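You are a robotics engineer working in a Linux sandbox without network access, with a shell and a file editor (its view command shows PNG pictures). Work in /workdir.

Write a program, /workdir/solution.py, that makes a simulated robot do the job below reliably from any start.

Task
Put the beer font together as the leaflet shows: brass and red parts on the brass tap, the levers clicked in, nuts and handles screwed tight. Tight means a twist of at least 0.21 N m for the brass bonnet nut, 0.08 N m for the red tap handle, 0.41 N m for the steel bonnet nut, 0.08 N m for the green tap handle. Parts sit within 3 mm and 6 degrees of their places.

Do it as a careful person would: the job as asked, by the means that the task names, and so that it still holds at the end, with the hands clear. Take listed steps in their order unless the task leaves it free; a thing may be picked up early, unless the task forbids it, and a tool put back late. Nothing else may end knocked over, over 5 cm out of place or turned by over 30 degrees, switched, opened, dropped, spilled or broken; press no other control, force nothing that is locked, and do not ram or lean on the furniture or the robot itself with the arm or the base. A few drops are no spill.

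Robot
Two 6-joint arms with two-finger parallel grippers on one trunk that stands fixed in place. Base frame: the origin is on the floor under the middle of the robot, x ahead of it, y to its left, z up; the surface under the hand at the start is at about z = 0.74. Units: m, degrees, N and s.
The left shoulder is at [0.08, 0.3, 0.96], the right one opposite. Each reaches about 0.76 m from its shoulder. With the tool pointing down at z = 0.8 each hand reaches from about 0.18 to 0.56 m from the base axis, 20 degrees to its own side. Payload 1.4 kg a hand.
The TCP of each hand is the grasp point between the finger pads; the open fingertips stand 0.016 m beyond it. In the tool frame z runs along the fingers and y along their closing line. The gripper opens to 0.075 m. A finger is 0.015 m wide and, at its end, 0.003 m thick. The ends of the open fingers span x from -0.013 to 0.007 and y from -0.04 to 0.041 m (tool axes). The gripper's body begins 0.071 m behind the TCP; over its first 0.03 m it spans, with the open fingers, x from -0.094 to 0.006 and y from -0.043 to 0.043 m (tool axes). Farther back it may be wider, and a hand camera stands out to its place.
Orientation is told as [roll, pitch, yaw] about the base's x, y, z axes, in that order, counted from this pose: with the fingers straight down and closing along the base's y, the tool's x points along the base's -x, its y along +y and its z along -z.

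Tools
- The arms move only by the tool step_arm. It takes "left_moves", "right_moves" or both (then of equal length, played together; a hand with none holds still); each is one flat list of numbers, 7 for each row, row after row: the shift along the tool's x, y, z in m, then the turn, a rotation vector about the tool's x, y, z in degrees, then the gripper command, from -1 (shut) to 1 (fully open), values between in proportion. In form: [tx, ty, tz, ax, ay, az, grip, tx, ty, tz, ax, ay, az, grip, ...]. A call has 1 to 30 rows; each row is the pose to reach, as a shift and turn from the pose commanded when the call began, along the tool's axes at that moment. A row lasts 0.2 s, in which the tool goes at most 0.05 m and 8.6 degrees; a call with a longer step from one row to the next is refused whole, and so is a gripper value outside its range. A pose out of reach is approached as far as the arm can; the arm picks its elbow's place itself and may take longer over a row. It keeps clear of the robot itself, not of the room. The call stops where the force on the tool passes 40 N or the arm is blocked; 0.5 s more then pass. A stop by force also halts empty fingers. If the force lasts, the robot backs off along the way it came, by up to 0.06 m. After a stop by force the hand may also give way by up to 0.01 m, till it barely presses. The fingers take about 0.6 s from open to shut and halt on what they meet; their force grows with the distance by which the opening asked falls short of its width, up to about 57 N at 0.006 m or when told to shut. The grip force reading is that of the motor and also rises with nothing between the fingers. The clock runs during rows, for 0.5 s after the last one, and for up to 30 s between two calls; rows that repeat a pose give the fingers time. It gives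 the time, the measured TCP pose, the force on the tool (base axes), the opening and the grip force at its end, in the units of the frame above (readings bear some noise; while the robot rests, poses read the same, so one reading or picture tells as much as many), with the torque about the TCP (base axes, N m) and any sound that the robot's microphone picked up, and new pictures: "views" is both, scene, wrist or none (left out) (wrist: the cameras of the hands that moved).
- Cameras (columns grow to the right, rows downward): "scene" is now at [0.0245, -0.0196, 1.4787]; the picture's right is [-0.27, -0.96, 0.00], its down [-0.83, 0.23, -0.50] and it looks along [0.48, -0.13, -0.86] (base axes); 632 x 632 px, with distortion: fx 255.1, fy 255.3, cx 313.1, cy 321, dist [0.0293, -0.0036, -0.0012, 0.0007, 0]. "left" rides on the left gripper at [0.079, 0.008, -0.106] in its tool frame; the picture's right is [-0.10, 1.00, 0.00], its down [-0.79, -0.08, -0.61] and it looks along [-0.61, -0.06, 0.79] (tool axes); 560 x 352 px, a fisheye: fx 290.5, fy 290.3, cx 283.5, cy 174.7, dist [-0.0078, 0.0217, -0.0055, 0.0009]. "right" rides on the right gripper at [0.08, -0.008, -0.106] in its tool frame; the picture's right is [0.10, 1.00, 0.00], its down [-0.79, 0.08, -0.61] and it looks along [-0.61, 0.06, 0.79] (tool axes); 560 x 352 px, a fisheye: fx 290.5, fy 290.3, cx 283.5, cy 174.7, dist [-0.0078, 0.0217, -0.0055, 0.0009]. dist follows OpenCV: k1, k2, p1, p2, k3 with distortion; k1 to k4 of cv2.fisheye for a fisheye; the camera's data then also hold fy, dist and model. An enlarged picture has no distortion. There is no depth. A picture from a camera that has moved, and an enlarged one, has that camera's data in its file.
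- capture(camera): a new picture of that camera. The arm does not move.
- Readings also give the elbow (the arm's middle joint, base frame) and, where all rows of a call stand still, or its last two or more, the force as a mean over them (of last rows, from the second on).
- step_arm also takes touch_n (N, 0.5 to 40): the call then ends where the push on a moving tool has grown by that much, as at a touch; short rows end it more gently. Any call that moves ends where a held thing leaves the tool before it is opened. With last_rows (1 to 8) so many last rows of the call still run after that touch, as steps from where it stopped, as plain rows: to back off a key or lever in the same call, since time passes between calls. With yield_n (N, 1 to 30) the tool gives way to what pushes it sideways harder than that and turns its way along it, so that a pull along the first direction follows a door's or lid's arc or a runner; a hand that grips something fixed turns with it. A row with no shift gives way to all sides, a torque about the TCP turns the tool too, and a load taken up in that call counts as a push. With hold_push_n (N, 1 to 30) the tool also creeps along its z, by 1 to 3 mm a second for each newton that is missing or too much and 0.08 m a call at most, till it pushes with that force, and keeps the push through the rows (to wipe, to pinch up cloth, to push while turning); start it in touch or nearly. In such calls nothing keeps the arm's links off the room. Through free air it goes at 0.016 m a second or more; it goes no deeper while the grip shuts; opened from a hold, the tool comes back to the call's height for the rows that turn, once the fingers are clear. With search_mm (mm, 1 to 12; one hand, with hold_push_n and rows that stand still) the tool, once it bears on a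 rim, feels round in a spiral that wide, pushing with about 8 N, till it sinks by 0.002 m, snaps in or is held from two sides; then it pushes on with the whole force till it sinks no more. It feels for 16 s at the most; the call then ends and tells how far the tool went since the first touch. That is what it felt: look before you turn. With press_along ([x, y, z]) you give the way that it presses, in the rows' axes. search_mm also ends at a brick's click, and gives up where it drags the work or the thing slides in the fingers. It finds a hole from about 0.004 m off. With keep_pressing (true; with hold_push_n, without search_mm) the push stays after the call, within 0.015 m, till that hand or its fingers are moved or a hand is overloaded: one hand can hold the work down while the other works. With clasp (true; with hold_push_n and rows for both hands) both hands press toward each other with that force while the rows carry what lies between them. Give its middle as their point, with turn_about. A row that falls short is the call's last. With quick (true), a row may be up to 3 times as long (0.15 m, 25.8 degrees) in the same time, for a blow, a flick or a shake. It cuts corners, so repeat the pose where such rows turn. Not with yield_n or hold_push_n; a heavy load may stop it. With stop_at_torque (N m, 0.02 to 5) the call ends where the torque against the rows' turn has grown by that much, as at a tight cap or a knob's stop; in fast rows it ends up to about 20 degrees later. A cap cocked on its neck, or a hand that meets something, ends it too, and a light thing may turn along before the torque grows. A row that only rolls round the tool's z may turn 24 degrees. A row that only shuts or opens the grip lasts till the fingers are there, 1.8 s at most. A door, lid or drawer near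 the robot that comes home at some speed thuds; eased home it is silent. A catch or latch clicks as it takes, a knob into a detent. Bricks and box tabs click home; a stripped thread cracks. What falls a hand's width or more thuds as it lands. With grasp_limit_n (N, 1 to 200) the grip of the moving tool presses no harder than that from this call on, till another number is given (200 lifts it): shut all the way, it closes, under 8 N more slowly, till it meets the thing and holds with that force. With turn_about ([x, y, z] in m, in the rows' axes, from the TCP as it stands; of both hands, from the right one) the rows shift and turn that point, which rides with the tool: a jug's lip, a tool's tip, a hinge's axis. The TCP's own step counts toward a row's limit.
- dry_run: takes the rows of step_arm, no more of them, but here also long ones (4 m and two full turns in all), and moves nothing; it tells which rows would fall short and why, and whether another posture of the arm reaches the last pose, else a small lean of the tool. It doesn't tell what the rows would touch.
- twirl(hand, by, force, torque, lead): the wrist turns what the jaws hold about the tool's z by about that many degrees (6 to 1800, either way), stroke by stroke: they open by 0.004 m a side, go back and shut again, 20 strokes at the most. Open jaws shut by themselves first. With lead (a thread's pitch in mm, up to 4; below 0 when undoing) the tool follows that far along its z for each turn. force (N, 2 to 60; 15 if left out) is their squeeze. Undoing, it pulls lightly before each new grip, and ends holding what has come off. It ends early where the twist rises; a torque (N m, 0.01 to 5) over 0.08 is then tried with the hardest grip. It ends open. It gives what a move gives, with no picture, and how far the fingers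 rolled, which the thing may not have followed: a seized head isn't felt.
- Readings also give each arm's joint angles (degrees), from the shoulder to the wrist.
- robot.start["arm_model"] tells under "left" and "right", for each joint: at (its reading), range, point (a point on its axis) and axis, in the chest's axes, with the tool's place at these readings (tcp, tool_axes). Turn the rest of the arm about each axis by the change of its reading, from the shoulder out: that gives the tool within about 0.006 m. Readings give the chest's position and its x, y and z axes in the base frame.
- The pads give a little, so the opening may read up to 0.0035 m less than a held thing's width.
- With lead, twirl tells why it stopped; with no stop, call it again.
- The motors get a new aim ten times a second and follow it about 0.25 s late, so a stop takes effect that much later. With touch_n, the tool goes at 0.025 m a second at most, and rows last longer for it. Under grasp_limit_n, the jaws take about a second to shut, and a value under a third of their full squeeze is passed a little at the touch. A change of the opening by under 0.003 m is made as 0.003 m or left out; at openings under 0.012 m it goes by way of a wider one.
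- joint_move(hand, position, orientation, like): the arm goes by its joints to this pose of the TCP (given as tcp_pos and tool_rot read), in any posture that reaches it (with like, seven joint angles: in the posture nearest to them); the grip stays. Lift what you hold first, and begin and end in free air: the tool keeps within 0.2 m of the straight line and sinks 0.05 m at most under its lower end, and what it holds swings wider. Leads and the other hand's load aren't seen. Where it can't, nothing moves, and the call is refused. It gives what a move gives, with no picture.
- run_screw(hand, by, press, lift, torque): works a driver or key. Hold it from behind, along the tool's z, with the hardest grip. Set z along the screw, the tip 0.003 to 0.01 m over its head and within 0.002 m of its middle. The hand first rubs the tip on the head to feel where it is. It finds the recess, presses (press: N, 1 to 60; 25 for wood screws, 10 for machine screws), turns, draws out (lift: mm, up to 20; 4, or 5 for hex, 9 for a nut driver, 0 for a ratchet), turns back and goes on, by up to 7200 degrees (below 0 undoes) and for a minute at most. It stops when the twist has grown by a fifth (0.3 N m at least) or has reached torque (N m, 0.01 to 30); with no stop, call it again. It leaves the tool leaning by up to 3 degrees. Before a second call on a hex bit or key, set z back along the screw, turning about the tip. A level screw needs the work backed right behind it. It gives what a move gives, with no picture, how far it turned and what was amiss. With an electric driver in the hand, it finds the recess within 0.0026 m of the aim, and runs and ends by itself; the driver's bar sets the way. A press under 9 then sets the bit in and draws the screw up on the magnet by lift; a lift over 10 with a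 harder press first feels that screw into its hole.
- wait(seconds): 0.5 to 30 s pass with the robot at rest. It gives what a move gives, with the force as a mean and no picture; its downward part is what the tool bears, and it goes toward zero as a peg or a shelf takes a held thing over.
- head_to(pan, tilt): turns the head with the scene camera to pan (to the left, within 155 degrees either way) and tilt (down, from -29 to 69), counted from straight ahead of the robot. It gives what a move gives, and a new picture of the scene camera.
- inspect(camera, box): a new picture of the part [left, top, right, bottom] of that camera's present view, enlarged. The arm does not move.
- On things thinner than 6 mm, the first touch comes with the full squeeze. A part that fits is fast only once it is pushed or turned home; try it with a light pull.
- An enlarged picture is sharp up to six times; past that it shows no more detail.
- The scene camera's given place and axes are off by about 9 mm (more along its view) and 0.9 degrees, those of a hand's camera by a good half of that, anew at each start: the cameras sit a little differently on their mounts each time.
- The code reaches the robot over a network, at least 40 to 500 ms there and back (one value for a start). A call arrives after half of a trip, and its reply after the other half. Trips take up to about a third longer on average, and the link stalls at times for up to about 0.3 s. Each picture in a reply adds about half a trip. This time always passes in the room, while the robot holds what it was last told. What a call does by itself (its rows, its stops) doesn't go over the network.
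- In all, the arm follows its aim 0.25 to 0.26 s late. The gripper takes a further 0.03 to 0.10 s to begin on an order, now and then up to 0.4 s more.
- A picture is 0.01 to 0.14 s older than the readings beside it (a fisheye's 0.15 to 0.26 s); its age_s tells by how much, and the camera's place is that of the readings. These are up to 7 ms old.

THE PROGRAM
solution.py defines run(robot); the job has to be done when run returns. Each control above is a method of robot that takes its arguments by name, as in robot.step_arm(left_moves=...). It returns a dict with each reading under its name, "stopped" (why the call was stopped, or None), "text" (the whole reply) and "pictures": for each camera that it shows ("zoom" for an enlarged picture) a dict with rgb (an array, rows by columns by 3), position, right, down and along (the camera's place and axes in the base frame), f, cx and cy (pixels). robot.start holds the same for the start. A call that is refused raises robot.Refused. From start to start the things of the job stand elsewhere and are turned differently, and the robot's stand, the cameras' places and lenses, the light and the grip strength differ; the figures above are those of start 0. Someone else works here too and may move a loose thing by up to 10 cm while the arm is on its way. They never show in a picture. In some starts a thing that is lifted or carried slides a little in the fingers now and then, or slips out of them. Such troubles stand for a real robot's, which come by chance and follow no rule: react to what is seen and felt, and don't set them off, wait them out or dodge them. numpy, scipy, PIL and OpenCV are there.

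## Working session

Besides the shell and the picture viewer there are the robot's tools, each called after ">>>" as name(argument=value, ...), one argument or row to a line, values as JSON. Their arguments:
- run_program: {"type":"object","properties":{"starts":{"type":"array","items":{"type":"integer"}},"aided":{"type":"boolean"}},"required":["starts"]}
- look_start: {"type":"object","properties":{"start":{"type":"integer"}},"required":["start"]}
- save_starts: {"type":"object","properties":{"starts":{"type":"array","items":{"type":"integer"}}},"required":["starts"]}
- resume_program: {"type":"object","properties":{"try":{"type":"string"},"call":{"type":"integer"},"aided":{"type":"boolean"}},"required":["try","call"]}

Start 0 reads:
clock: 0.0
left_tcp_pos: [0.3994, 0.3015, 0.8855]
left_tool_rot: [0.3, -0.3, -0.2]
left_contact_force: [-0.2, 0.2, -0.8]
left_wrist_torque: [0.0, 0.04, 0.02]
left_finger_gap: 0.0749
left_gripper_force: 0.1
left_joint angles: [-0.1, 27.0, 0.0, 92.7, 60.1, 90.3, -0.3]
left_elbow: [0.2, 0.3, 1.195]
right_tcp_pos: [0.3975, -0.3012, 0.885]
right_tool_rot: [-0.3, 0.3, 0.2]
right_contact_force: [-0.3, -0.2, 0.2]
right_wrist_torque: [0.0, -0.01, -0.02]
right_finger_gap: 0.0749
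right_gripper_force: 0.0
right_joint angles: [0.0, 27.1, 0.0, 92.8, 60.4, 90.3, -0.2]
right_elbow: [0.1998, -0.2999, 1.195]
chest position: [0.0001, -0.0001, 0.96]
chest axes: [[1.0, 0.0, 0.0], [0.0, 1.0, 0.0], [0.0, 0.0, 1.0]]
head pan, tilt: [-15.5, 59.9]
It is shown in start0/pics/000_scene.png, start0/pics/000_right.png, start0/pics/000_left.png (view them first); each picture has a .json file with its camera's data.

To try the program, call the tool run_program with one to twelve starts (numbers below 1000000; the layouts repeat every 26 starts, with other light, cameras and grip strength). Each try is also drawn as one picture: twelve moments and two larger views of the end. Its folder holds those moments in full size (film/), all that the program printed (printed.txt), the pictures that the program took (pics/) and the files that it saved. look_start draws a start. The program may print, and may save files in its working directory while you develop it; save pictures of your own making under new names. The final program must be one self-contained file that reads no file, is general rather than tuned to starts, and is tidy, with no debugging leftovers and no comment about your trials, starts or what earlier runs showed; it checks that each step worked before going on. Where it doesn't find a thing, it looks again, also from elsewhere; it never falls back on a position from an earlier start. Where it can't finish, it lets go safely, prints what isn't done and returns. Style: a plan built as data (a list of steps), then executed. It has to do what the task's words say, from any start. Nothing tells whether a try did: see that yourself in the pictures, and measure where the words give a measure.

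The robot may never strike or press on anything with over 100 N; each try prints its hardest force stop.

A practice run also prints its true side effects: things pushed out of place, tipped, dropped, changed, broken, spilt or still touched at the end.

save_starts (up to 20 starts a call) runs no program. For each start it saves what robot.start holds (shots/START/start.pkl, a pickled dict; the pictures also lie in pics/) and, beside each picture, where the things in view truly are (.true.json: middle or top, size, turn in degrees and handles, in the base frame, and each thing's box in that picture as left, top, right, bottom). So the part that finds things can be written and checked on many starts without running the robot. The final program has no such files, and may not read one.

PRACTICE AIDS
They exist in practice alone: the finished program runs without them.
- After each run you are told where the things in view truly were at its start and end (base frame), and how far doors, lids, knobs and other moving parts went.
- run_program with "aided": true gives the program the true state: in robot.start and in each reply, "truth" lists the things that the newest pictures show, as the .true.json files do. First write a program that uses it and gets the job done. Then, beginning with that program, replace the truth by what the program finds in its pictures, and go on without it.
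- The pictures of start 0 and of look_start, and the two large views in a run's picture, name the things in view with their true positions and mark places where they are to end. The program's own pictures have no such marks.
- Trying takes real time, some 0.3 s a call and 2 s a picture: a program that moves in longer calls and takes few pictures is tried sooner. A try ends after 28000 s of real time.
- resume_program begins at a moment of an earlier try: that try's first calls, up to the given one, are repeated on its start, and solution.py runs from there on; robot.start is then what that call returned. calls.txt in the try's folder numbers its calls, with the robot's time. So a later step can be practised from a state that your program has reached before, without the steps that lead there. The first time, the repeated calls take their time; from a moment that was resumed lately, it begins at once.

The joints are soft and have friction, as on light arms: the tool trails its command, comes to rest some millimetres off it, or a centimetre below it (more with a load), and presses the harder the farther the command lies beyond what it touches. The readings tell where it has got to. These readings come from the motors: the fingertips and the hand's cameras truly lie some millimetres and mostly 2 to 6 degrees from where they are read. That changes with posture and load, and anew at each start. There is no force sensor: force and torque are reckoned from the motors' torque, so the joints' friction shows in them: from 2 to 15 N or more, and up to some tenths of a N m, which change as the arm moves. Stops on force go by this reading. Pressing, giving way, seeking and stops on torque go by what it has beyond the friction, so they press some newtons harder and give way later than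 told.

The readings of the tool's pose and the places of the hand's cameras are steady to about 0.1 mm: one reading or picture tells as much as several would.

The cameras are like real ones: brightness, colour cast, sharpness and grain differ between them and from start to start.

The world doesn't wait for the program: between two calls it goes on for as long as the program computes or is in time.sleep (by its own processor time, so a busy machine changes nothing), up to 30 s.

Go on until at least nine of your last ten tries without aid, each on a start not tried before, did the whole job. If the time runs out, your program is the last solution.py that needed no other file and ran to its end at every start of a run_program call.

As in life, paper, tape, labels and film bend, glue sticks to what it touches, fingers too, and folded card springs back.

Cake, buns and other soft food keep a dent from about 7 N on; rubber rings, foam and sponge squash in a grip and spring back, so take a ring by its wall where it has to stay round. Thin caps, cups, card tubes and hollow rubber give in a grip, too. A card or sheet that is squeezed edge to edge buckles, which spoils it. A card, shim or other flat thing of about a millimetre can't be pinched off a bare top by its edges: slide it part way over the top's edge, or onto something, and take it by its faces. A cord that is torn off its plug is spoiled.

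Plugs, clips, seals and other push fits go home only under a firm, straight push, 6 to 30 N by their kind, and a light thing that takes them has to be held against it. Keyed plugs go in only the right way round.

```bash
cd /workdir; ls -laR . | head -50; cat start0/pics/*.json; nproc; free -g; python3 -V
```

```text
.:
total 16
drwxr-xr-x  4 agent agent 4096 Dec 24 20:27 .
drwxr-xr-x 22 root  root  4096 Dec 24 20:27 ..
drwxr-xr-x  2 agent agent 4096 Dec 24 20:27 pics
drwxr-xr-x  3 agent agent 4096 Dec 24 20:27 start0

./pics:
total 8
drwxr-xr-x 2 agent agent 4096 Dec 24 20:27 .
drwxr-xr-x 4 agent agent 4096 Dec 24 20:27 ..

./start0:
total 12
drwxr-xr-x 3 agent agent 4096 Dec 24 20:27 .
drwxr-xr-x 4 agent agent 4096 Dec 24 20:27 ..
drwxr-xr-x 2 agent agent 4096 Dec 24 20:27 pics

./start0/pics:
total 1208
drwxr-xr-x 2 agent agent   4096 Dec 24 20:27 .
drwxr-xr-x 3 agent agent   4096 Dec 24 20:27 ..
-rw-r--r-- 1 agent agent    274 Jan  1  1970 000_left.json
-rw-r--r-- 1 agent agent 257380 Jan  1  1970 000_left.png
-rw-r--r-- 1 agent agent    277 Jan  1  1970 000_right.json
-rw-r--r-- 1 agent agent 329972 Jan  1  1970 000_right.png
-rw-r--r-- 1 agent agent    277 Jan  1  1970 000_scene.json
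-rw-r--r-- 1 agent agent 623494 Jan  1  1970 000_scene.png
{"position": [0.3202, 0.3092, 0.9916], "right": [0.1011, 0.9948, 0.0063], "down": [0.7835, -0.0835, 0.6157], "along": [0.613, -0.0574, -0.788], "f": 290.5, "cx": 283.5, "cy": 174.7, "fy": 290.3, "dist": [-0.0078, 0.0217, -0.0055, 0.0009], "model": "fisheye", "age_s": 0.227}{"position": [0.3183, -0.3091, 0.9921], "right": [-0.1022, 0.9947, -0.0045], "down": [0.7894, 0.0839, 0.6082], "along": [0.6054, 0.0585, -0.7938], "f": 290.5, "cx": 283.5, "cy": 174.7, "fy": 290.3, "dist": [-0.0078, 0.0217, -0.0055, 0.0009], "model": "fisheye", "age_s": 0.227}{"position": [0.0245, -0.0196, 1.4787], "right": [-0.2675, -0.9636, 0.0], "down": [-0.8333, 0.2314, -0.502], "along": [0.4837, -0.1343, -0.8649], "f": 255.1, "cx": 313.1, "cy": 321.0, "fy": 255.3, "dist": [0.0293, -0.0036, -0.0012, 0.0007, 0], "model": "radial", "age_s": 0.03}2
               total        used        free      shared  buff/cache   available
Mem:               3           0           3           0           0           3
Swap:              0           0           0
Python 3.13.15
```

View /workdir/start0/pics/000_scene.png

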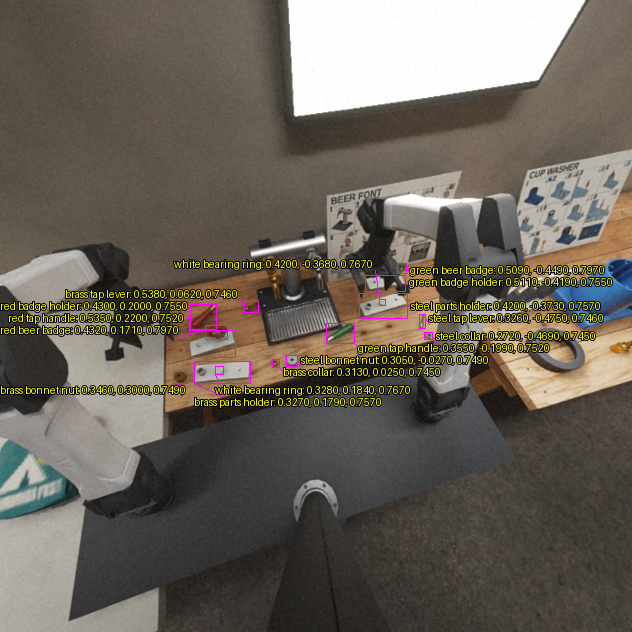

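View /workdir/start0/pics/000_right.png

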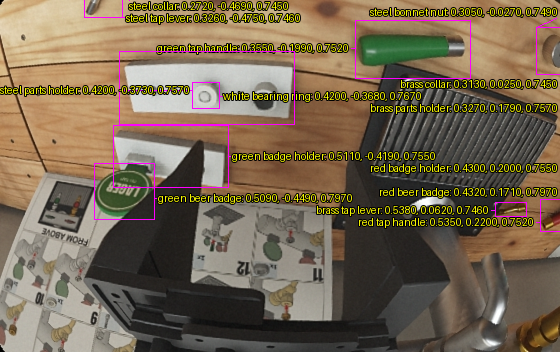

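View /workdir/start0/pics/000_left.png

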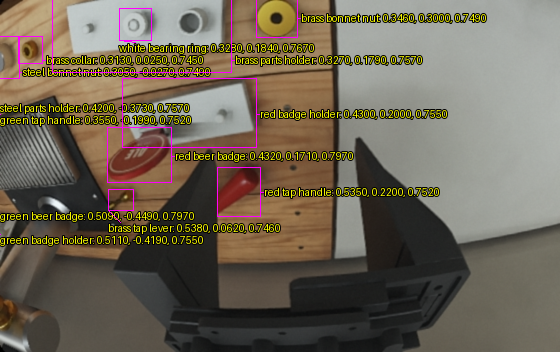

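>>> save_starts(
  starts=[0,1,2,3,4,5,6,7,8,9,10,11,12],
)

```text
shots/0: start.pkl, pics/000_scene.true.json, pics/000_right.true.json, pics/000_left.true.json
shots/1: start.pkl, pics/000_scene.true.json, pics/000_right.true.json, pics/000_left.true.json
shots/2: start.pkl, pics/000_scene.true.json, pics/000_right.true.json, pics/000_left.true.json
shots/3: start.pkl, pics/000_scene.true.json, pics/000_right.true.json, pics/000_left.true.json
shots/4: start.pkl, pics/000_scene.true.json, pics/000_right.true.json, pics/000_left.true.json
shots/5: start.pkl, pics/000_scene.true.json, pics/000_right.true.json, pics/000_left.true.json
shots/6: start.pkl, pics/000_scene.true.json, pics/000_right.true.json, pics/000_left.true.json
shots/7: start.pkl, pics/000_scene.true.json, pics/000_right.true.json, pics/000_left.true.json
shots/8: start.pkl, pics/000_scene.true.json, pics/000_right.true.json, pics/000_left.true.json
shots/9: start.pkl, pics/000_scene.true.json, pics/000_right.true.json, pics/000_left.true.json
shots/10: start.pkl, pics/000_scene.true.json, pics/000_right.true.json, pics/000_left.true.json
shots/11: start.pkl, pics/000_scene.true.json, pics/000_right.true.json, pics/000_left.true.json
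shots/12: start.pkl, pics/000_scene.true.json, pics/000_right.true.json, pics/000_left.true.json
```

```bash
cd /workdir; ls -R shots | head -40; cat shots/0/pics/*scene.true.json; pip list 2>/dev/null
```

```text
shots:
0
1
10
11
12
2
3
4
5
6
7
8
9

shots/0:
pics
start.pkl

shots/0/pics:
000_left.json
000_left.png
000_left.true.json
000_right.json
000_right.png
000_right.true.json
000_scene.json
000_scene.png
000_scene.true.json

shots/1:
pics
start.pkl

shots/1/pics:
000_left.json
000_left.png
000_left.true.json
000_right.json
000_right.png
{"time_s": 0.0, "things": [{"name": "white bearing ring", "centre": [0.328, 0.184, 0.767], "size": [0.022, 0.022, 0.005], "yaw": 79.0, "tilt": 0, "foot_top_z": [0.765, 0.77], "box": [215, 366, 223, 374]}, {"name": "brass collar", "centre": [0.313, 0.025, 0.745], "size": [0.021, 0.021, 0.01], "yaw": 40.0, "tilt": 0, "foot_top_z": [0.74, 0.75], "box": [272, 359, 279, 367]}, {"name": "red beer badge", "centre": [0.432, 0.171, 0.797], "size": [0.062, 0.006, 0.083], "yaw": -86.0, "tilt": 0, "foot_top_z": [0.756, 0.839], "box": [205, 325, 227, 339]}, {"name": "white bearing ring", "centre": [0.42, -0.368, 0.767], "size": [0.022, 0.022, 0.005], "yaw": 93.0, "tilt": 0, "foot_top_z": [0.765, 0.77], "box": [379, 299, 385, 305]}, {"name": "steel collar", "centre": [0.272, -0.469, 0.745], "size": [0.021, 0.021, 0.01], "yaw": -36.0, "tilt": 0, "foot_top_z": [0.74, 0.75], "box": [424, 332, 432, 339]}, {"name": "green beer badge", "centre": [0.509, -0.449, 0.797], "size": [0.062, 0.006, 0.083], "yaw": -93.0, "tilt": 0, "foot_top_z": [0.756, 0.839], "box": [397, 263, 406, 273]}, {"name": "brass tap lever", "centre": [0.538, 0.062, 0.746], "size": [0.015, 0.015, 0.054], "yaw": 10.0, "tilt": 94, "foot_top_z": [0.735, 0.757], "box": [244, 301, 258,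 312]}, {"name": "brass bonnet nut", "centre": [0.346, 0.3, 0.749], "size": [0.032, 0.032, 0.018], "yaw": -43.0, "tilt": 0, "foot_top_z": [0.74, 0.758], "box": [173, 371, 187, 383]}, {"name": "red tap handle", "centre": [0.535, 0.22, 0.752], "size": [0.028, 0.028, 0.095], "yaw": 13.0, "tilt": 87, "foot_top_z": [0.735, 0.77], "box": [190, 304, 216, 329]}, {"name": "steel tap lever", "centre": [0.326, -0.475, 0.746], "size": [0.015, 0.015, 0.054], "yaw": -112.0, "tilt": 94, "foot_top_z": [0.735, 0.757], "box": [419, 314, 425, 328]}, {"name": "steel bonnet nut", "centre": [0.305, -0.027, 0.749], "size": [0.032, 0.032, 0.018], "yaw": -13.0, "tilt": 0, "foot_top_z": [0.74, 0.758], "box": [286, 355, 297, 366]}, {"name": "green tap handle", "centre": [0.355, -0.199, 0.752], "size": [0.028, 0.028, 0.095], "yaw": -176.0, "tilt": 87, "foot_top_z": [0.733, 0.771], "box": [326, 323, 354, 343]}, {"name": "steel parts holder", "centre": [0.42, -0.373, 0.757], "size": [0.156, 0.05, 0.034], "yaw": -87.0, "tilt": 0, "foot_top_z": [0.74, 0.774], "box": [359, 293, 407, 318]}, {"name": "red badge holder", "centre": [0.43, 0.2, 0.755], "size": [0.13, 0.05, 0.03], "yaw": -86.0, "tilt": 0, "foot_top_z": [0.74, 0.77], "box": [189, 330, 235, 357]}, {"name": "brass parts holder", "centre": [0.327, 0.179, 0.757], "size": [0.156, 0.05, 0.034], "yaw": -101.0, "tilt": 0, "foot_top_z": [0.74, 0.774], "box": [194, 361, 250, 383]}, {"name": "green badge holder", "centre": [0.511, -0.419, 0.755], "size": [0.13, 0.05, 0.03], "yaw": -93.0, "tilt": 0, "foot_top_z": [0.74, 0.77], "box": [365, 275, 405, 291]}]}
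```

View /workdir/shots/0/pics/000_scene.png

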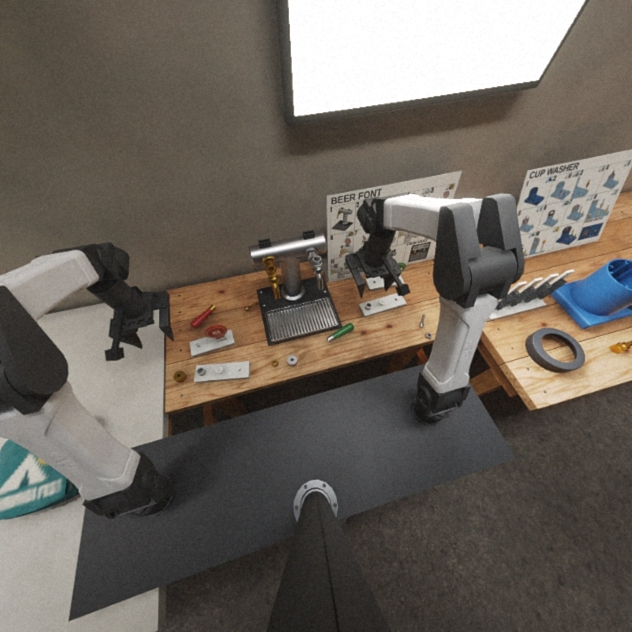

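>>> look_start(
  start=1,
)

```text
clock: 0.0
left_tcp_pos: [0.4, 0.3002, 0.8853]
left_tool_rot: [0.2, -0.4, -0.4]
left_contact_force: [-2.0, 0.5, -0.5]
left_wrist_torque: [-0.02, 0.01, 0.02]
left_finger_gap: 0.075
left_gripper_force: 0.0
left_joint angles: [0.1, 27.0, 0.0, 92.8, 59.9, 90.2, -0.3]
left_elbow: [0.1999, 0.3, 1.1949]
right_tcp_pos: [0.4001, -0.3007, 0.8845]
right_tool_rot: [-0.2, -0.3, 0.2]
right_contact_force: [-0.8, 0.2, 0.8]
right_wrist_torque: [-0.02, 0.0, -0.02]
right_finger_gap: 0.075
right_gripper_force: 0.0
right_joint angles: [0.0, 27.1, 0.0, 92.8, 59.8, 90.2, -0.3]
right_elbow: [0.2, -0.2999, 1.195]
chest position: [0.0, -0.0001, 0.9601]
chest axes: [[1.0, 0.0, 0.0], [0.0, 1.0, 0.0], [0.0, 0.0, 1.0]]
head pan, tilt: [-9.1, 61.6]
pictures: runs/002_start1/pics/000_scene.png, runs/002_start1/pics/000_right.png, runs/002_start1/pics/000_left.png
```

```bash
cd /workdir; cat > solution.py <<'EOF'
import numpy as np
from PIL import Image
def run(robot):
    r=robot.joint_move(hand='right',position=[0.25,-0.55,1.0],orientation=[0,0,-50])
    print(r['text'])
    r=robot.joint_move(hand='left',position=[0.25,0.55,1.0],orientation=[0,0,50])
    print(r['text'])
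    r=robot.head_to(pan=-25,tilt=45)
    print(r['text'])
    p=r['pictures']['scene']
    print({k:v for k,v in p.items() if k!='rgb'})
    for box in ([250,230,450,430],[260,240,360,340],[340,240,440,340],[260,320,360,420],[340,320,440,420]):
        r=robot.inspect(camera='scene',box=box)
        print(r['text'])
        p=r['pictures']['zoom']
        print(p['rgb'].shape,{k:v for k,v in p.items() if k!='rgb'})
    r=robot.head_to(pan=0,tilt=60)
    r=robot.inspect(camera='scene',box=[290,240,395,345])
    r=robot.inspect(camera='scene',box=[200,220,500,420])
EOF
```

```text
(no output)
```

>>> run_program(
  starts=[0],
  aided=true,
)

```text
start 0: the program ran to its end; ended at 7 s after 11 calls; force stops 0; side effects: none; picture: runs/003_start0/film.png
truly, at the start (base frame, m): white bearing ring middle [0.328, 0.184, 0.767], turned 79.0 degrees; brass collar middle [0.313, 0.025, 0.745], turned 40.0 degrees; red beer badge middle [0.432, 0.171, 0.797], turned -86.0 degrees; white bearing ring middle [0.42, -0.368, 0.767], turned 93.0 degrees; steel collar middle [0.272, -0.469, 0.745], turned -36.0 degrees; green beer badge middle [0.509, -0.449, 0.797], turned -93.0 degrees; brass tap lever middle [0.538, 0.062, 0.746], turned 10.0 degrees; brass bonnet nut middle [0.346, 0.3, 0.749], turned -43.0 degrees; red tap handle middle [0.535, 0.22, 0.752], turned 13.0 degrees; steel tap lever middle [0.326, -0.475, 0.746], turned -112.0 degrees; steel bonnet nut middle [0.305, -0.027, 0.749], turned -13.0 degrees; green tap handle middle [0.355, -0.199, 0.752], turned -176.0 degrees; steel parts holder middle [0.42, -0.373, 0.757], turned -87.0 degrees; red badge holder middle [0.43, 0.2, 0.755], turned -86.0 degrees; brass parts holder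 middle [0.327, 0.179, 0.757], turned -101.0 degrees; green badge holder middle [0.511, -0.419, 0.755], turned -93.0 degrees
truly, at the end (base frame, m): white bearing ring middle [0.328, 0.184, 0.767], turned 79.0 degrees; brass collar middle [0.313, 0.025, 0.745], turned 40.0 degrees; red beer badge middle [0.432, 0.171, 0.797], turned -86.0 degrees; white bearing ring middle [0.42, -0.368, 0.767], turned 93.0 degrees; steel collar middle [0.272, -0.469, 0.745], turned -36.0 degrees; green beer badge middle [0.509, -0.449, 0.797], turned -93.0 degrees; brass tap lever middle [0.538, 0.062, 0.746], turned 10.0 degrees; brass bonnet nut middle [0.346, 0.3, 0.749], turned -43.0 degrees; red tap handle middle [0.535, 0.22, 0.752], turned 13.0 degrees; steel tap lever middle [0.326, -0.475, 0.746], turned -112.0 degrees; steel bonnet nut middle [0.305, -0.027, 0.749], turned -13.0 degrees; green tap handle middle [0.355, -0.199, 0.752], turned -176.0 degrees; folded teal t-shirt middle [0.207, 0.601, 0.79], turned -90.0 degrees; folded teal t-shirt middle [0.206, 0.596, 0.77], turned -89.0 degrees; brush strip middle [0.294, -0.712, 0.826], turned -90.0 degrees; folded teal t-shirt middle [0.211, 0.602, 0.75], turned -91.0 degrees
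_rot: [0.3, 0.0, 50.3]
left_contact_force: [0.7, 0.4, -1.0]
left_wrist_torque: [0.03, -0.01, 0.04]
left_finger_gap: 0.0749
left_gripper_force: 0.1
left_joint angles: [-52.5, 19.4, 0.0, 77.5, 83.0, 90.3, -2.2]
left_elbow: [0.126, 0.386, 1.2089]
right_tcp_pos: [0.2499, -0.5513, 0.9987]
right_tool_rot: [-0.3, -0.1, -50.2]
right_contact_force: [0.0, -1.7, -0.4]
right_wrist_torque: [-0.02, 0.01, 0.0]
right_finger_gap: 0.0749
right_gripper_force: 0.0
right_joint angles: [-52.5, 19.5, 0.0, 77.4, 83.0, 90.3, -2.2]
right_elbow: [0.1259, -0.3859, 1.2089]
chest position: [0.0001, -0.0001, 0.96]
chest axes: [[1.0, 0.0, 0.0], [0.0, 1.0, 0.0], [0.0, 0.0, 1.0]]
head pan, tilt: [-24.9, 45.0]
{'position': array([ 0.036, -0.038,  1.5  ]), 'right': array([-0.4209, -0.9071,  0.    ]), 'down': array([-0.6412,  0.2975, -0.7074]), 'along': array([ 0.6417, -0.2978, -0.7068]), 'f': 255.1, 'cx': 313.1, 'cy': 321.0, 'fy': 255.3, 'dist': array([ 0.0293, -0.0036, -0.0012,  0.0007,  0.    ]), 'model': 'radial', 'age_s': 0.045}
3.18 times; it has an f, cx and cy of its own
(632, 632, 3) {'position': array([ 0.036 , -0.038 ,  1.5001]), 'right': array([-0.421 , -0.9071,  0.    ]), 'down': array([-0.6411,  0.2975, -0.7075]), 'along': array([ 0.6417, -0.2978, -0.7068]), 'f': 810.7, 'cx': 200.4, 'cy': 287.3, 'age_s': 0.054}
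6.33 times; it has an f, cx and cy of its own
(632, 632, 3) {'position': array([ 0.036 , -0.038 ,  1.5001]), 'right': array([-0.421 , -0.9071,  0.    ]), 'down': array([-0.6411,  0.2975, -0.7075]), 'along': array([ 0.6417, -0.2978, -0.7067]), 'f': 1613.8, 'cx': 335.4, 'cy': 510.9, 'age_s': 0.023}
6.35 times; it has an f, cx and cy of its own
(632, 632, 3) {'position': array([ 0.036 , -0.038 ,  1.5001]), 'right': array([-0.421 , -0.9071,  0.    ]), 'down': array([-0.6411,  0.2975, -0.7075]), 'along': array([ 0.6417, -0.2978, -0.7067]), 'f': 1620.2, 'cx': -169.0, 'cy': 511.5, 'age_s': 0.026}
6.33 times; it has an f, cx and cy of its own
(632, 632, 3) {'position': array([ 0.036 , -0.038 ,  1.5001]), 'right': array([-0.421 , -0.9071,  0.    ]), 'down': array([-0.6411,  0.2975, -0.7075]), 'along': array([ 0.6417, -0.2978, -0.7067]), 'f': 1613.8, 'cx': 335.4, 'cy': 7.1, 'age_s': 0.029}
6.35 times; it has an f, cx and cy of its own
(632, 632, 3) {'position': array([ 0.036 , -0.038 ,  1.5001]), 'right': array([-0.421 , -0.9071,  0.    ]), 'down': array([-0.6411,  0.2975, -0.7075]), 'along': array([ 0.6417, -0.2978, -0.7067]), 'f': 1618.9, 'cx': -168.6, 'cy': 6.4, 'age_s': 0.051}
```

```bash
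cd /workdir; ls runs/003_start0 runs/003_start0/*/; cat runs/003_start0/calls.txt
```

```text
runs/003_start0:
calls.txt
film
film.png
pics
printed.txt
solution.py

runs/003_start0/film/:
00_0s.png
01_0s.png
02_4s.png
03_4s.png
04_4s.png
05_4s.png
06_6s.png
07_6s.png
08_6s.png
09_6s.png
10_7s.png
11_7s.png

runs/003_start0/pics/:
000_left.json
000_left.png
000_right.json
000_right.png
000_scene.json
000_scene.png
003_scene.json
003_scene.png
004_zoom.json
004_zoom.png
005_zoom.json
005_zoom.png
006_zoom.json
006_zoom.png
007_zoom.json
007_zoom.png
008_zoom.json
008_zoom.png
009_scene.json
009_scene.png
010_zoom.json
010_zoom.png
011_zoom.json
011_zoom.png
1 1.4 s joint_move
2 2.8 s joint_move
3 4.1 s head_to
4 4.3 s inspect
5 4.5 s inspect
6 4.7 s inspect
7 4.8 s inspect
8 5.0 s inspect
9 6.5 s head_to
10 6.7 s inspect
11 6.9 s inspect
```

View /workdir/runs/003_start0/film.png

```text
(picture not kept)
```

View /workdir/runs/003_start0/pics/004_zoom.png

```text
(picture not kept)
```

View /workdir/runs/003_start0/pics/005_zoom.png

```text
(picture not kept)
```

View /workdir/runs/003_start0/pics/010_zoom.png

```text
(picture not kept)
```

View /workdir/runs/003_start0/pics/011_zoom.png

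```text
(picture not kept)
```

>>> save_starts(
  starts=[13,14,15],
)

```text
shots/13: start.pkl, pics/000_scene.true.json, pics/000_right.true.json, pics/000_left.true.json
shots/14: start.pkl, pics/000_scene.true.json, pics/000_right.true.json, pics/000_left.true.json
shots/15: start.pkl, pics/000_scene.true.json, pics/000_right.true.json, pics/000_left.true.json
```

```bash
cd /workdir; python3 -c "
from PIL import Image
W=Image.new('RGB',(4*480,4*330))
for i in range(16):
    im=Image.open(f'shots/{i}/pics/000_scene.png').crop((130,190,490,437)).resize((480,330),Image.LANCZOS)
    W.paste(im,((i%4)*480,(i//4)*330))
W.save('pics/all.png')
import json,pickle
for i in range(16):
    t=json.load(open(f'shots/{i}/pics/000_scene.true.json'))
    s=pickle.load(open(f'shots/{i}/start.pkl','rb'))
    print(i,s['chest position'],s['head pan, tilt'],s['left_tcp_pos'],s['right_tcp_pos'])
    for th in sorted(t['things'],key=lambda a:a['name']): print('   ',th['name'],th['centre'],th['size'],th['yaw'],th['tilt'])
" | head -120
```

```text
0 [0.0001, -0.0001, 0.96] [-15.5, 59.9] [0.3994, 0.3015, 0.8855] [0.3975, -0.3012, 0.885]
    brass bonnet nut [0.346, 0.3, 0.749] [0.032, 0.032, 0.018] -43.0 0
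    brass collar [0.313, 0.025, 0.745] [0.021, 0.021, 0.01] 40.0 0
    brass parts holder [0.327, 0.179, 0.757] [0.156, 0.05, 0.034] -101.0 0
    brass tap lever [0.538, 0.062, 0.746] [0.015, 0.015, 0.054] 10.0 94
    green badge holder [0.511, -0.419, 0.755] [0.13, 0.05, 0.03] -93.0 0
    green beer badge [0.509, -0.449, 0.797] [0.062, 0.006, 0.083] -93.0 0
    green tap handle [0.355, -0.199, 0.752] [0.028, 0.028, 0.095] -176.0 87
    red badge holder [0.43, 0.2, 0.755] [0.13, 0.05, 0.03] -86.0 0
    red beer badge [0.432, 0.171, 0.797] [0.062, 0.006, 0.083] -86.0 0
    red tap handle [0.535, 0.22, 0.752] [0.028, 0.028, 0.095] 13.0 87
    steel bonnet nut [0.305, -0.027, 0.749] [0.032, 0.032, 0.018] -13.0 0
    steel collar [0.272, -0.469, 0.745] [0.021, 0.021, 0.01] -36.0 0
    steel parts holder [0.42, -0.373, 0.757] [0.156, 0.05, 0.034] -87.0 0
    steel tap lever [0.326, -0.475, 0.746] [0.015, 0.015, 0.054] -112.0 94
    white bearing ring [0.328, 0.184, 0.767] [0.022, 0.022, 0.005] 79.0 0
    white bearing ring [0.42, -0.368, 0.767] [0.022, 0.022, 0.005] 93.0 0
1 [0.0, -0.0001, 0.9601] [-9.1, 61.6] [0.4, 0.3002, 0.8853] [0.4001, -0.3007, 0.8845]
    brass bonnet nut [0.356, 0.042, 0.749] [0.032, 0.032, 0.018] 167.0 0
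    brass collar [0.409, 0.293, 0.745] [0.021, 0.021, 0.01] 42.0 0
    brass parts holder [0.39, 0.18, 0.757] [0.156, 0.05, 0.034] -90.0 0
    brass tap lever [0.337, 0.189, 0.746] [0.015, 0.015, 0.054] 100.0 94
    green badge holder [0.54, -0.462, 0.755] [0.13, 0.05, 0.03] -96.0 0
    green beer badge [0.537, -0.492, 0.797] [0.062, 0.006, 0.083] -96.0 0
    green tap handle [0.445, -0.274, 0.752] [0.028, 0.028, 0.095] 99.0 87
    leaflet [0.674, -0.435, 0.888] [0.42, 0.115, 0.296] -90.0 0
    red beer badge [0.612, 0.101, 0.797] [0.062, 0.006, 0.083] -109.0 0
    red tap handle [0.569, 0.267, 0.752] [0.028, 0.028, 0.095] -168.0 87
    steel bonnet nut [0.491, -0.308, 0.749] [0.032, 0.032, 0.018] 99.0 0
    steel collar [0.341, -0.492, 0.745] [0.021, 0.021, 0.01] 50.0 0
    steel parts holder [0.449, -0.429, 0.757] [0.156, 0.05, 0.034] -92.0 0
    steel tap lever [0.338, -0.343, 0.746] [0.015, 0.015, 0.054] -163.0 94
    white bearing ring [0.39, 0.185, 0.767] [0.022, 0.022, 0.005] 90.0 0
    white bearing ring [0.449, -0.424, 0.767] [0.022, 0.022, 0.005] 88.0 0
2 [-0.0001, 0.0001, 0.96] [-4.0, 55.9] [0.3998, 0.2989, 0.8856] [0.4001, -0.2988, 0.8845]
    brass bonnet nut [0.559, 0.269, 0.749] [0.032, 0.032, 0.018] 152.0 0
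    brass collar [0.348, -0.034, 0.745] [0.021, 0.021, 0.01] 83.0 0
    brass parts holder [0.396, 0.163, 0.757] [0.156, 0.05, 0.034] -80.0 0
    brass tap lever [0.361, -0.084, 0.746] [0.015, 0.015, 0.054] 170.0 94
    green badge holder [0.502, -0.455, 0.755] [0.13, 0.05, 0.03] -91.0 0
    green beer badge [0.502, -0.485, 0.797] [0.062, 0.006, 0.083] -91.0 0
    green tap handle [0.322, -0.201, 0.751] [0.028, 0.028, 0.095] 145.0 86
    red badge holder [0.515, 0.092, 0.755] [0.13, 0.05, 0.03] -64.0 0
    red beer badge [0.528, 0.065, 0.797] [0.062, 0.006, 0.083] -64.0 0
    red tap handle [0.595, 0.209, 0.752] [0.028, 0.028, 0.095] -174.0 87
    steel bonnet nut [0.569, -0.314, 0.749] [0.032, 0.032, 0.018] -27.0 0
    steel collar [0.425, -0.572, 0.745] [0.021, 0.021, 0.01] -14.0 0
    steel parts holder [0.363, -0.402, 0.757] [0.156, 0.05, 0.034] -100.0 0
    steel tap lever [0.392, -0.025, 0.746] [0.015, 0.015, 0.054] -158.0 94
    white bearing ring [0.396, 0.168, 0.767] [0.022, 0.022, 0.005] 100.0 0
    white bearing ring [0.364, -0.397, 0.767] [0.022, 0.022, 0.005] 80.0 0
3 [0.0, 0.0, 0.96] [-4.0, 62.4] [0.4005, 0.2995, 0.8853] [0.3994, -0.2987, 0.8842]
    brass bonnet nut [0.407, 0.18, 0.749] [0.032, 0.032, 0.018] 121.0 0
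    brass collar [0.527, 0.213, 0.745] [0.021, 0.021, 0.01] -56.0 0
    brass parts holder [0.365, 0.313, 0.757] [0.156, 0.05, 0.034] -94.0 0
    brass tap lever [0.574, 0.292, 0.746] [0.015, 0.015, 0.054] -158.0 94
    green badge holder [0.515, -0.362, 0.755] [0.13, 0.05, 0.03] -68.0 0
    green beer badge [0.526, -0.39, 0.797] [0.062, 0.006, 0.083] -68.0 0
    green tap handle [0.438, -0.194, 0.752] [0.028, 0.028, 0.095] 56.0 87
    red badge holder [0.501, 0.339, 0.755] [0.13, 0.05, 0.03] -75.0 0
    red beer badge [0.509, 0.31, 0.797] [0.062, 0.006, 0.083] -75.0 0
    red tap handle [0.473, 0.176, 0.752] [0.028, 0.028, 0.095] -68.0 87
    steel bonnet nut [0.364, 0.115, 0.749] [0.032, 0.032, 0.018] -164.0 0
    steel collar [0.565, -0.226, 0.745] [0.021, 0.021, 0.01] 109.0 0
    steel parts holder [0.406, -0.287, 0.757] [0.156, 0.05, 0.034] -83.0 0
    steel tap lever [0.33, -0.193, 0.746] [0.015, 0.015, 0.054] -61.0 94
    white bearing ring [0.366, 0.318, 0.767] [0.022, 0.022, 0.005] 86.0 0
    white bearing ring [0.405, -0.282, 0.767] [0.022, 0.022, 0.005] 97.0 0
4 [-0.0001, -0.0, 0.9599] [4.6, 65.5] [0.4003, 0.3009, 0.8864] [0.3976, -0.3004, 0.8849]
    brass bonnet nut [0.525, 0.306, 0.749] [0.032, 0.032, 0.018] 77.0 0
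    brass collar [0.319, 0.408, 0.745] [0.021, 0.021, 0.01] -15.0 0
    brass parts holder [0.333, 0.287, 0.757] [0.156, 0.05, 0.034] -86.0 0
    brass tap lever [0.369, 0.119, 0.749] [0.015, 0.015, 0.054] 158.0 85
    green badge holder [0.445, -0.228, 0.755] [0.13, 0.05, 0.03] -87.0 0
    green beer badge [0.446, -0.258, 0.797] [0.062, 0.006, 0.083] -87.0 0
    green tap handle [0.286, 0.006, 0.752] [0.028, 0.028, 0.095] 143.0 87
    red badge holder [0.442, 0.283, 0.755] [0.13, 0.05, 0.03] -108.0 0
    red beer badge [0.432, 0.254, 0.797] [0.062, 0.006, 0.083] -108.0 0
    red tap handle [0.302, 0.145, 0.752] [0.028, 0.028, 0.095] 86.0 87
    steel bonnet nut [0.302, -0.088, 0.749] [0.032, 0.032, 0.018] -1.0 0
    steel collar [0.533, -0.268, 0.745] [0.021, 0.021, 0.01] -128.0 0
    steel parts holder [0.365, -0.236, 0.757] [0.156, 0.05, 0.034] -86.0 0
    steel tap lever [0.326, -0.223, 0.755] [0.015, 0.015, 0.054] 149.0 70
    white bearing ring [0.332, 0.292, 0.767] [0.022, 0.022, 0.005] 94.0 0
    white bearing ring [0.364, -0.231, 0.767] [0.022, 0.022, 0.005] 94.0 0
5 [-0.0002, 0.0001, 0.96] [-15.3, 54.2] [0.4003, 0.2997, 0.8851] [0.4, -0.2992, 0.8844]
    brass bonnet nut [0.446, -0.153, 0.749] [0.032, 0.032, 0.018] -88.0 0
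    brass collar [0.522, 0.079, 0.745] [0.021, 0.021, 0.01] -65.0 0
    brass parts holder [0.41, 0.134, 0.757] [0.156, 0.05, 0.034] -93.0 0
    brass tap lever [0.363, -0.046, 0.745] [0.015, 0.015, 0.054] 113.0 98
    folded teal t-shirt [0.307, 0.551, 0.79] [0.18, 0.199, 0.02] -90.0 0
    folded teal t-shirt [0.306, 0.546, 0.77] [0.18, 0.199, 0.02] -89.0 0
    green beer badge [0.574, -0.533, 0.797] [0.062, 0.006, 0.083] -111.0 0
    green tap handle [0.458, -0.087, 0.765] [0.028, 0.028, 0.095] 120.0 107
    red beer badge [0.633, 0.131, 0.797] [0.062, 0.006, 0.083] -55.0 0
    red tap handle [0.631, -0.001, 0.756] [0.028, 0.028, 0.095] 21.0 82
    steel bonnet nut [0.39, -0.114, 0.749] [0.032, 0.032, 0.018] -136.0 0
    steel collar [0.485, -0.497, 0.745] [0.021, 0.021, 0.01] -80.0 0
    steel parts holder [0.4, -0.426, 0.757] [0.156, 0.05, 0.034] -89.0 0
    steel tap lever [0.378, -0.32, 0.746] [0.015, 0.015, 0.054] 178.0 95
    white bearing ring [0.41, 0.139, 0.767] [0.022, 0.022, 0.005] 87.0 0
    white bearing ring [0.399, -0.421, 0.767] [0.022, 0.022, 0.005] 91.0 0
6 [0.0001, -0.0, 0.9599] [0.8, 49.6] [0.3998, 0.301, 0.8851] [0.3995, -0.3008, 0.8843]
    brass bonnet nut [0.477, 0.064, 0.749] [0.032, 0.032, 0.018] -93.0 0
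    brass collar [0.489, 0.381, 0.745] [0.021, 0.021, 0.01] 172.0 0
    brass parts holder [0.49, 0.28, 0.757] [0.156, 0.05, 0.034] -90.0 0
    brass tap lever [0.423, 0.396, 0.746] [0.015, 0.015, 0.054] 142.0 94
    green badge holder [0.587, -0.309, 0.755] [0.13, 0.05, 0.03] -80.0 0
    green beer badge [0.592, -0.339, 0.797] [0.062, 0.006, 0.083] -80.0 0
    green tap handle [0.605, -0.185, 0.752] [0.028, 0.028, 0.095] -134.0 87
    red badge holder [0.671, 0.316, 0.755] [0.13, 0.05, 0.03] -97.0 0
    red beer badge [0.667, 0.287, 0.797] [0.062, 0.006, 0.083] -97.0 0
    red tap handle [0.426, 0.231, 0.752] [0.028, 0.028, 0.095] 151.0 87
    steel bonnet nut [0.556, -0.437, 0.749] [0.032, 0.032, 0.018] -179.0 0
    steel collar [0.437, -0.172, 0.745] [0.021, 0.021, 0.01] -134.0 0
    steel parts holder [0.485, -0.298, 0.757] [0.156, 0.05, 0.034] -102.0 0
    steel tap lever [0.488, -0.348, 0.762] [0.015, 0.015, 0.054] -135.0 94
    white bearing ring [0.49, 0.285, 0.767] [0.022, 0.022, 0.005] 90.0 0
    white bearing ring [0.486, -0.293, 0.767] [0.022, 0.022, 0.005] 78.0 0
7 [-0.0, 0.0001, 0.96] [-3.3, 57.1] [0.4001, 0.3006, 0.8858] [0.3975, -0.2991, 0.8849]
```

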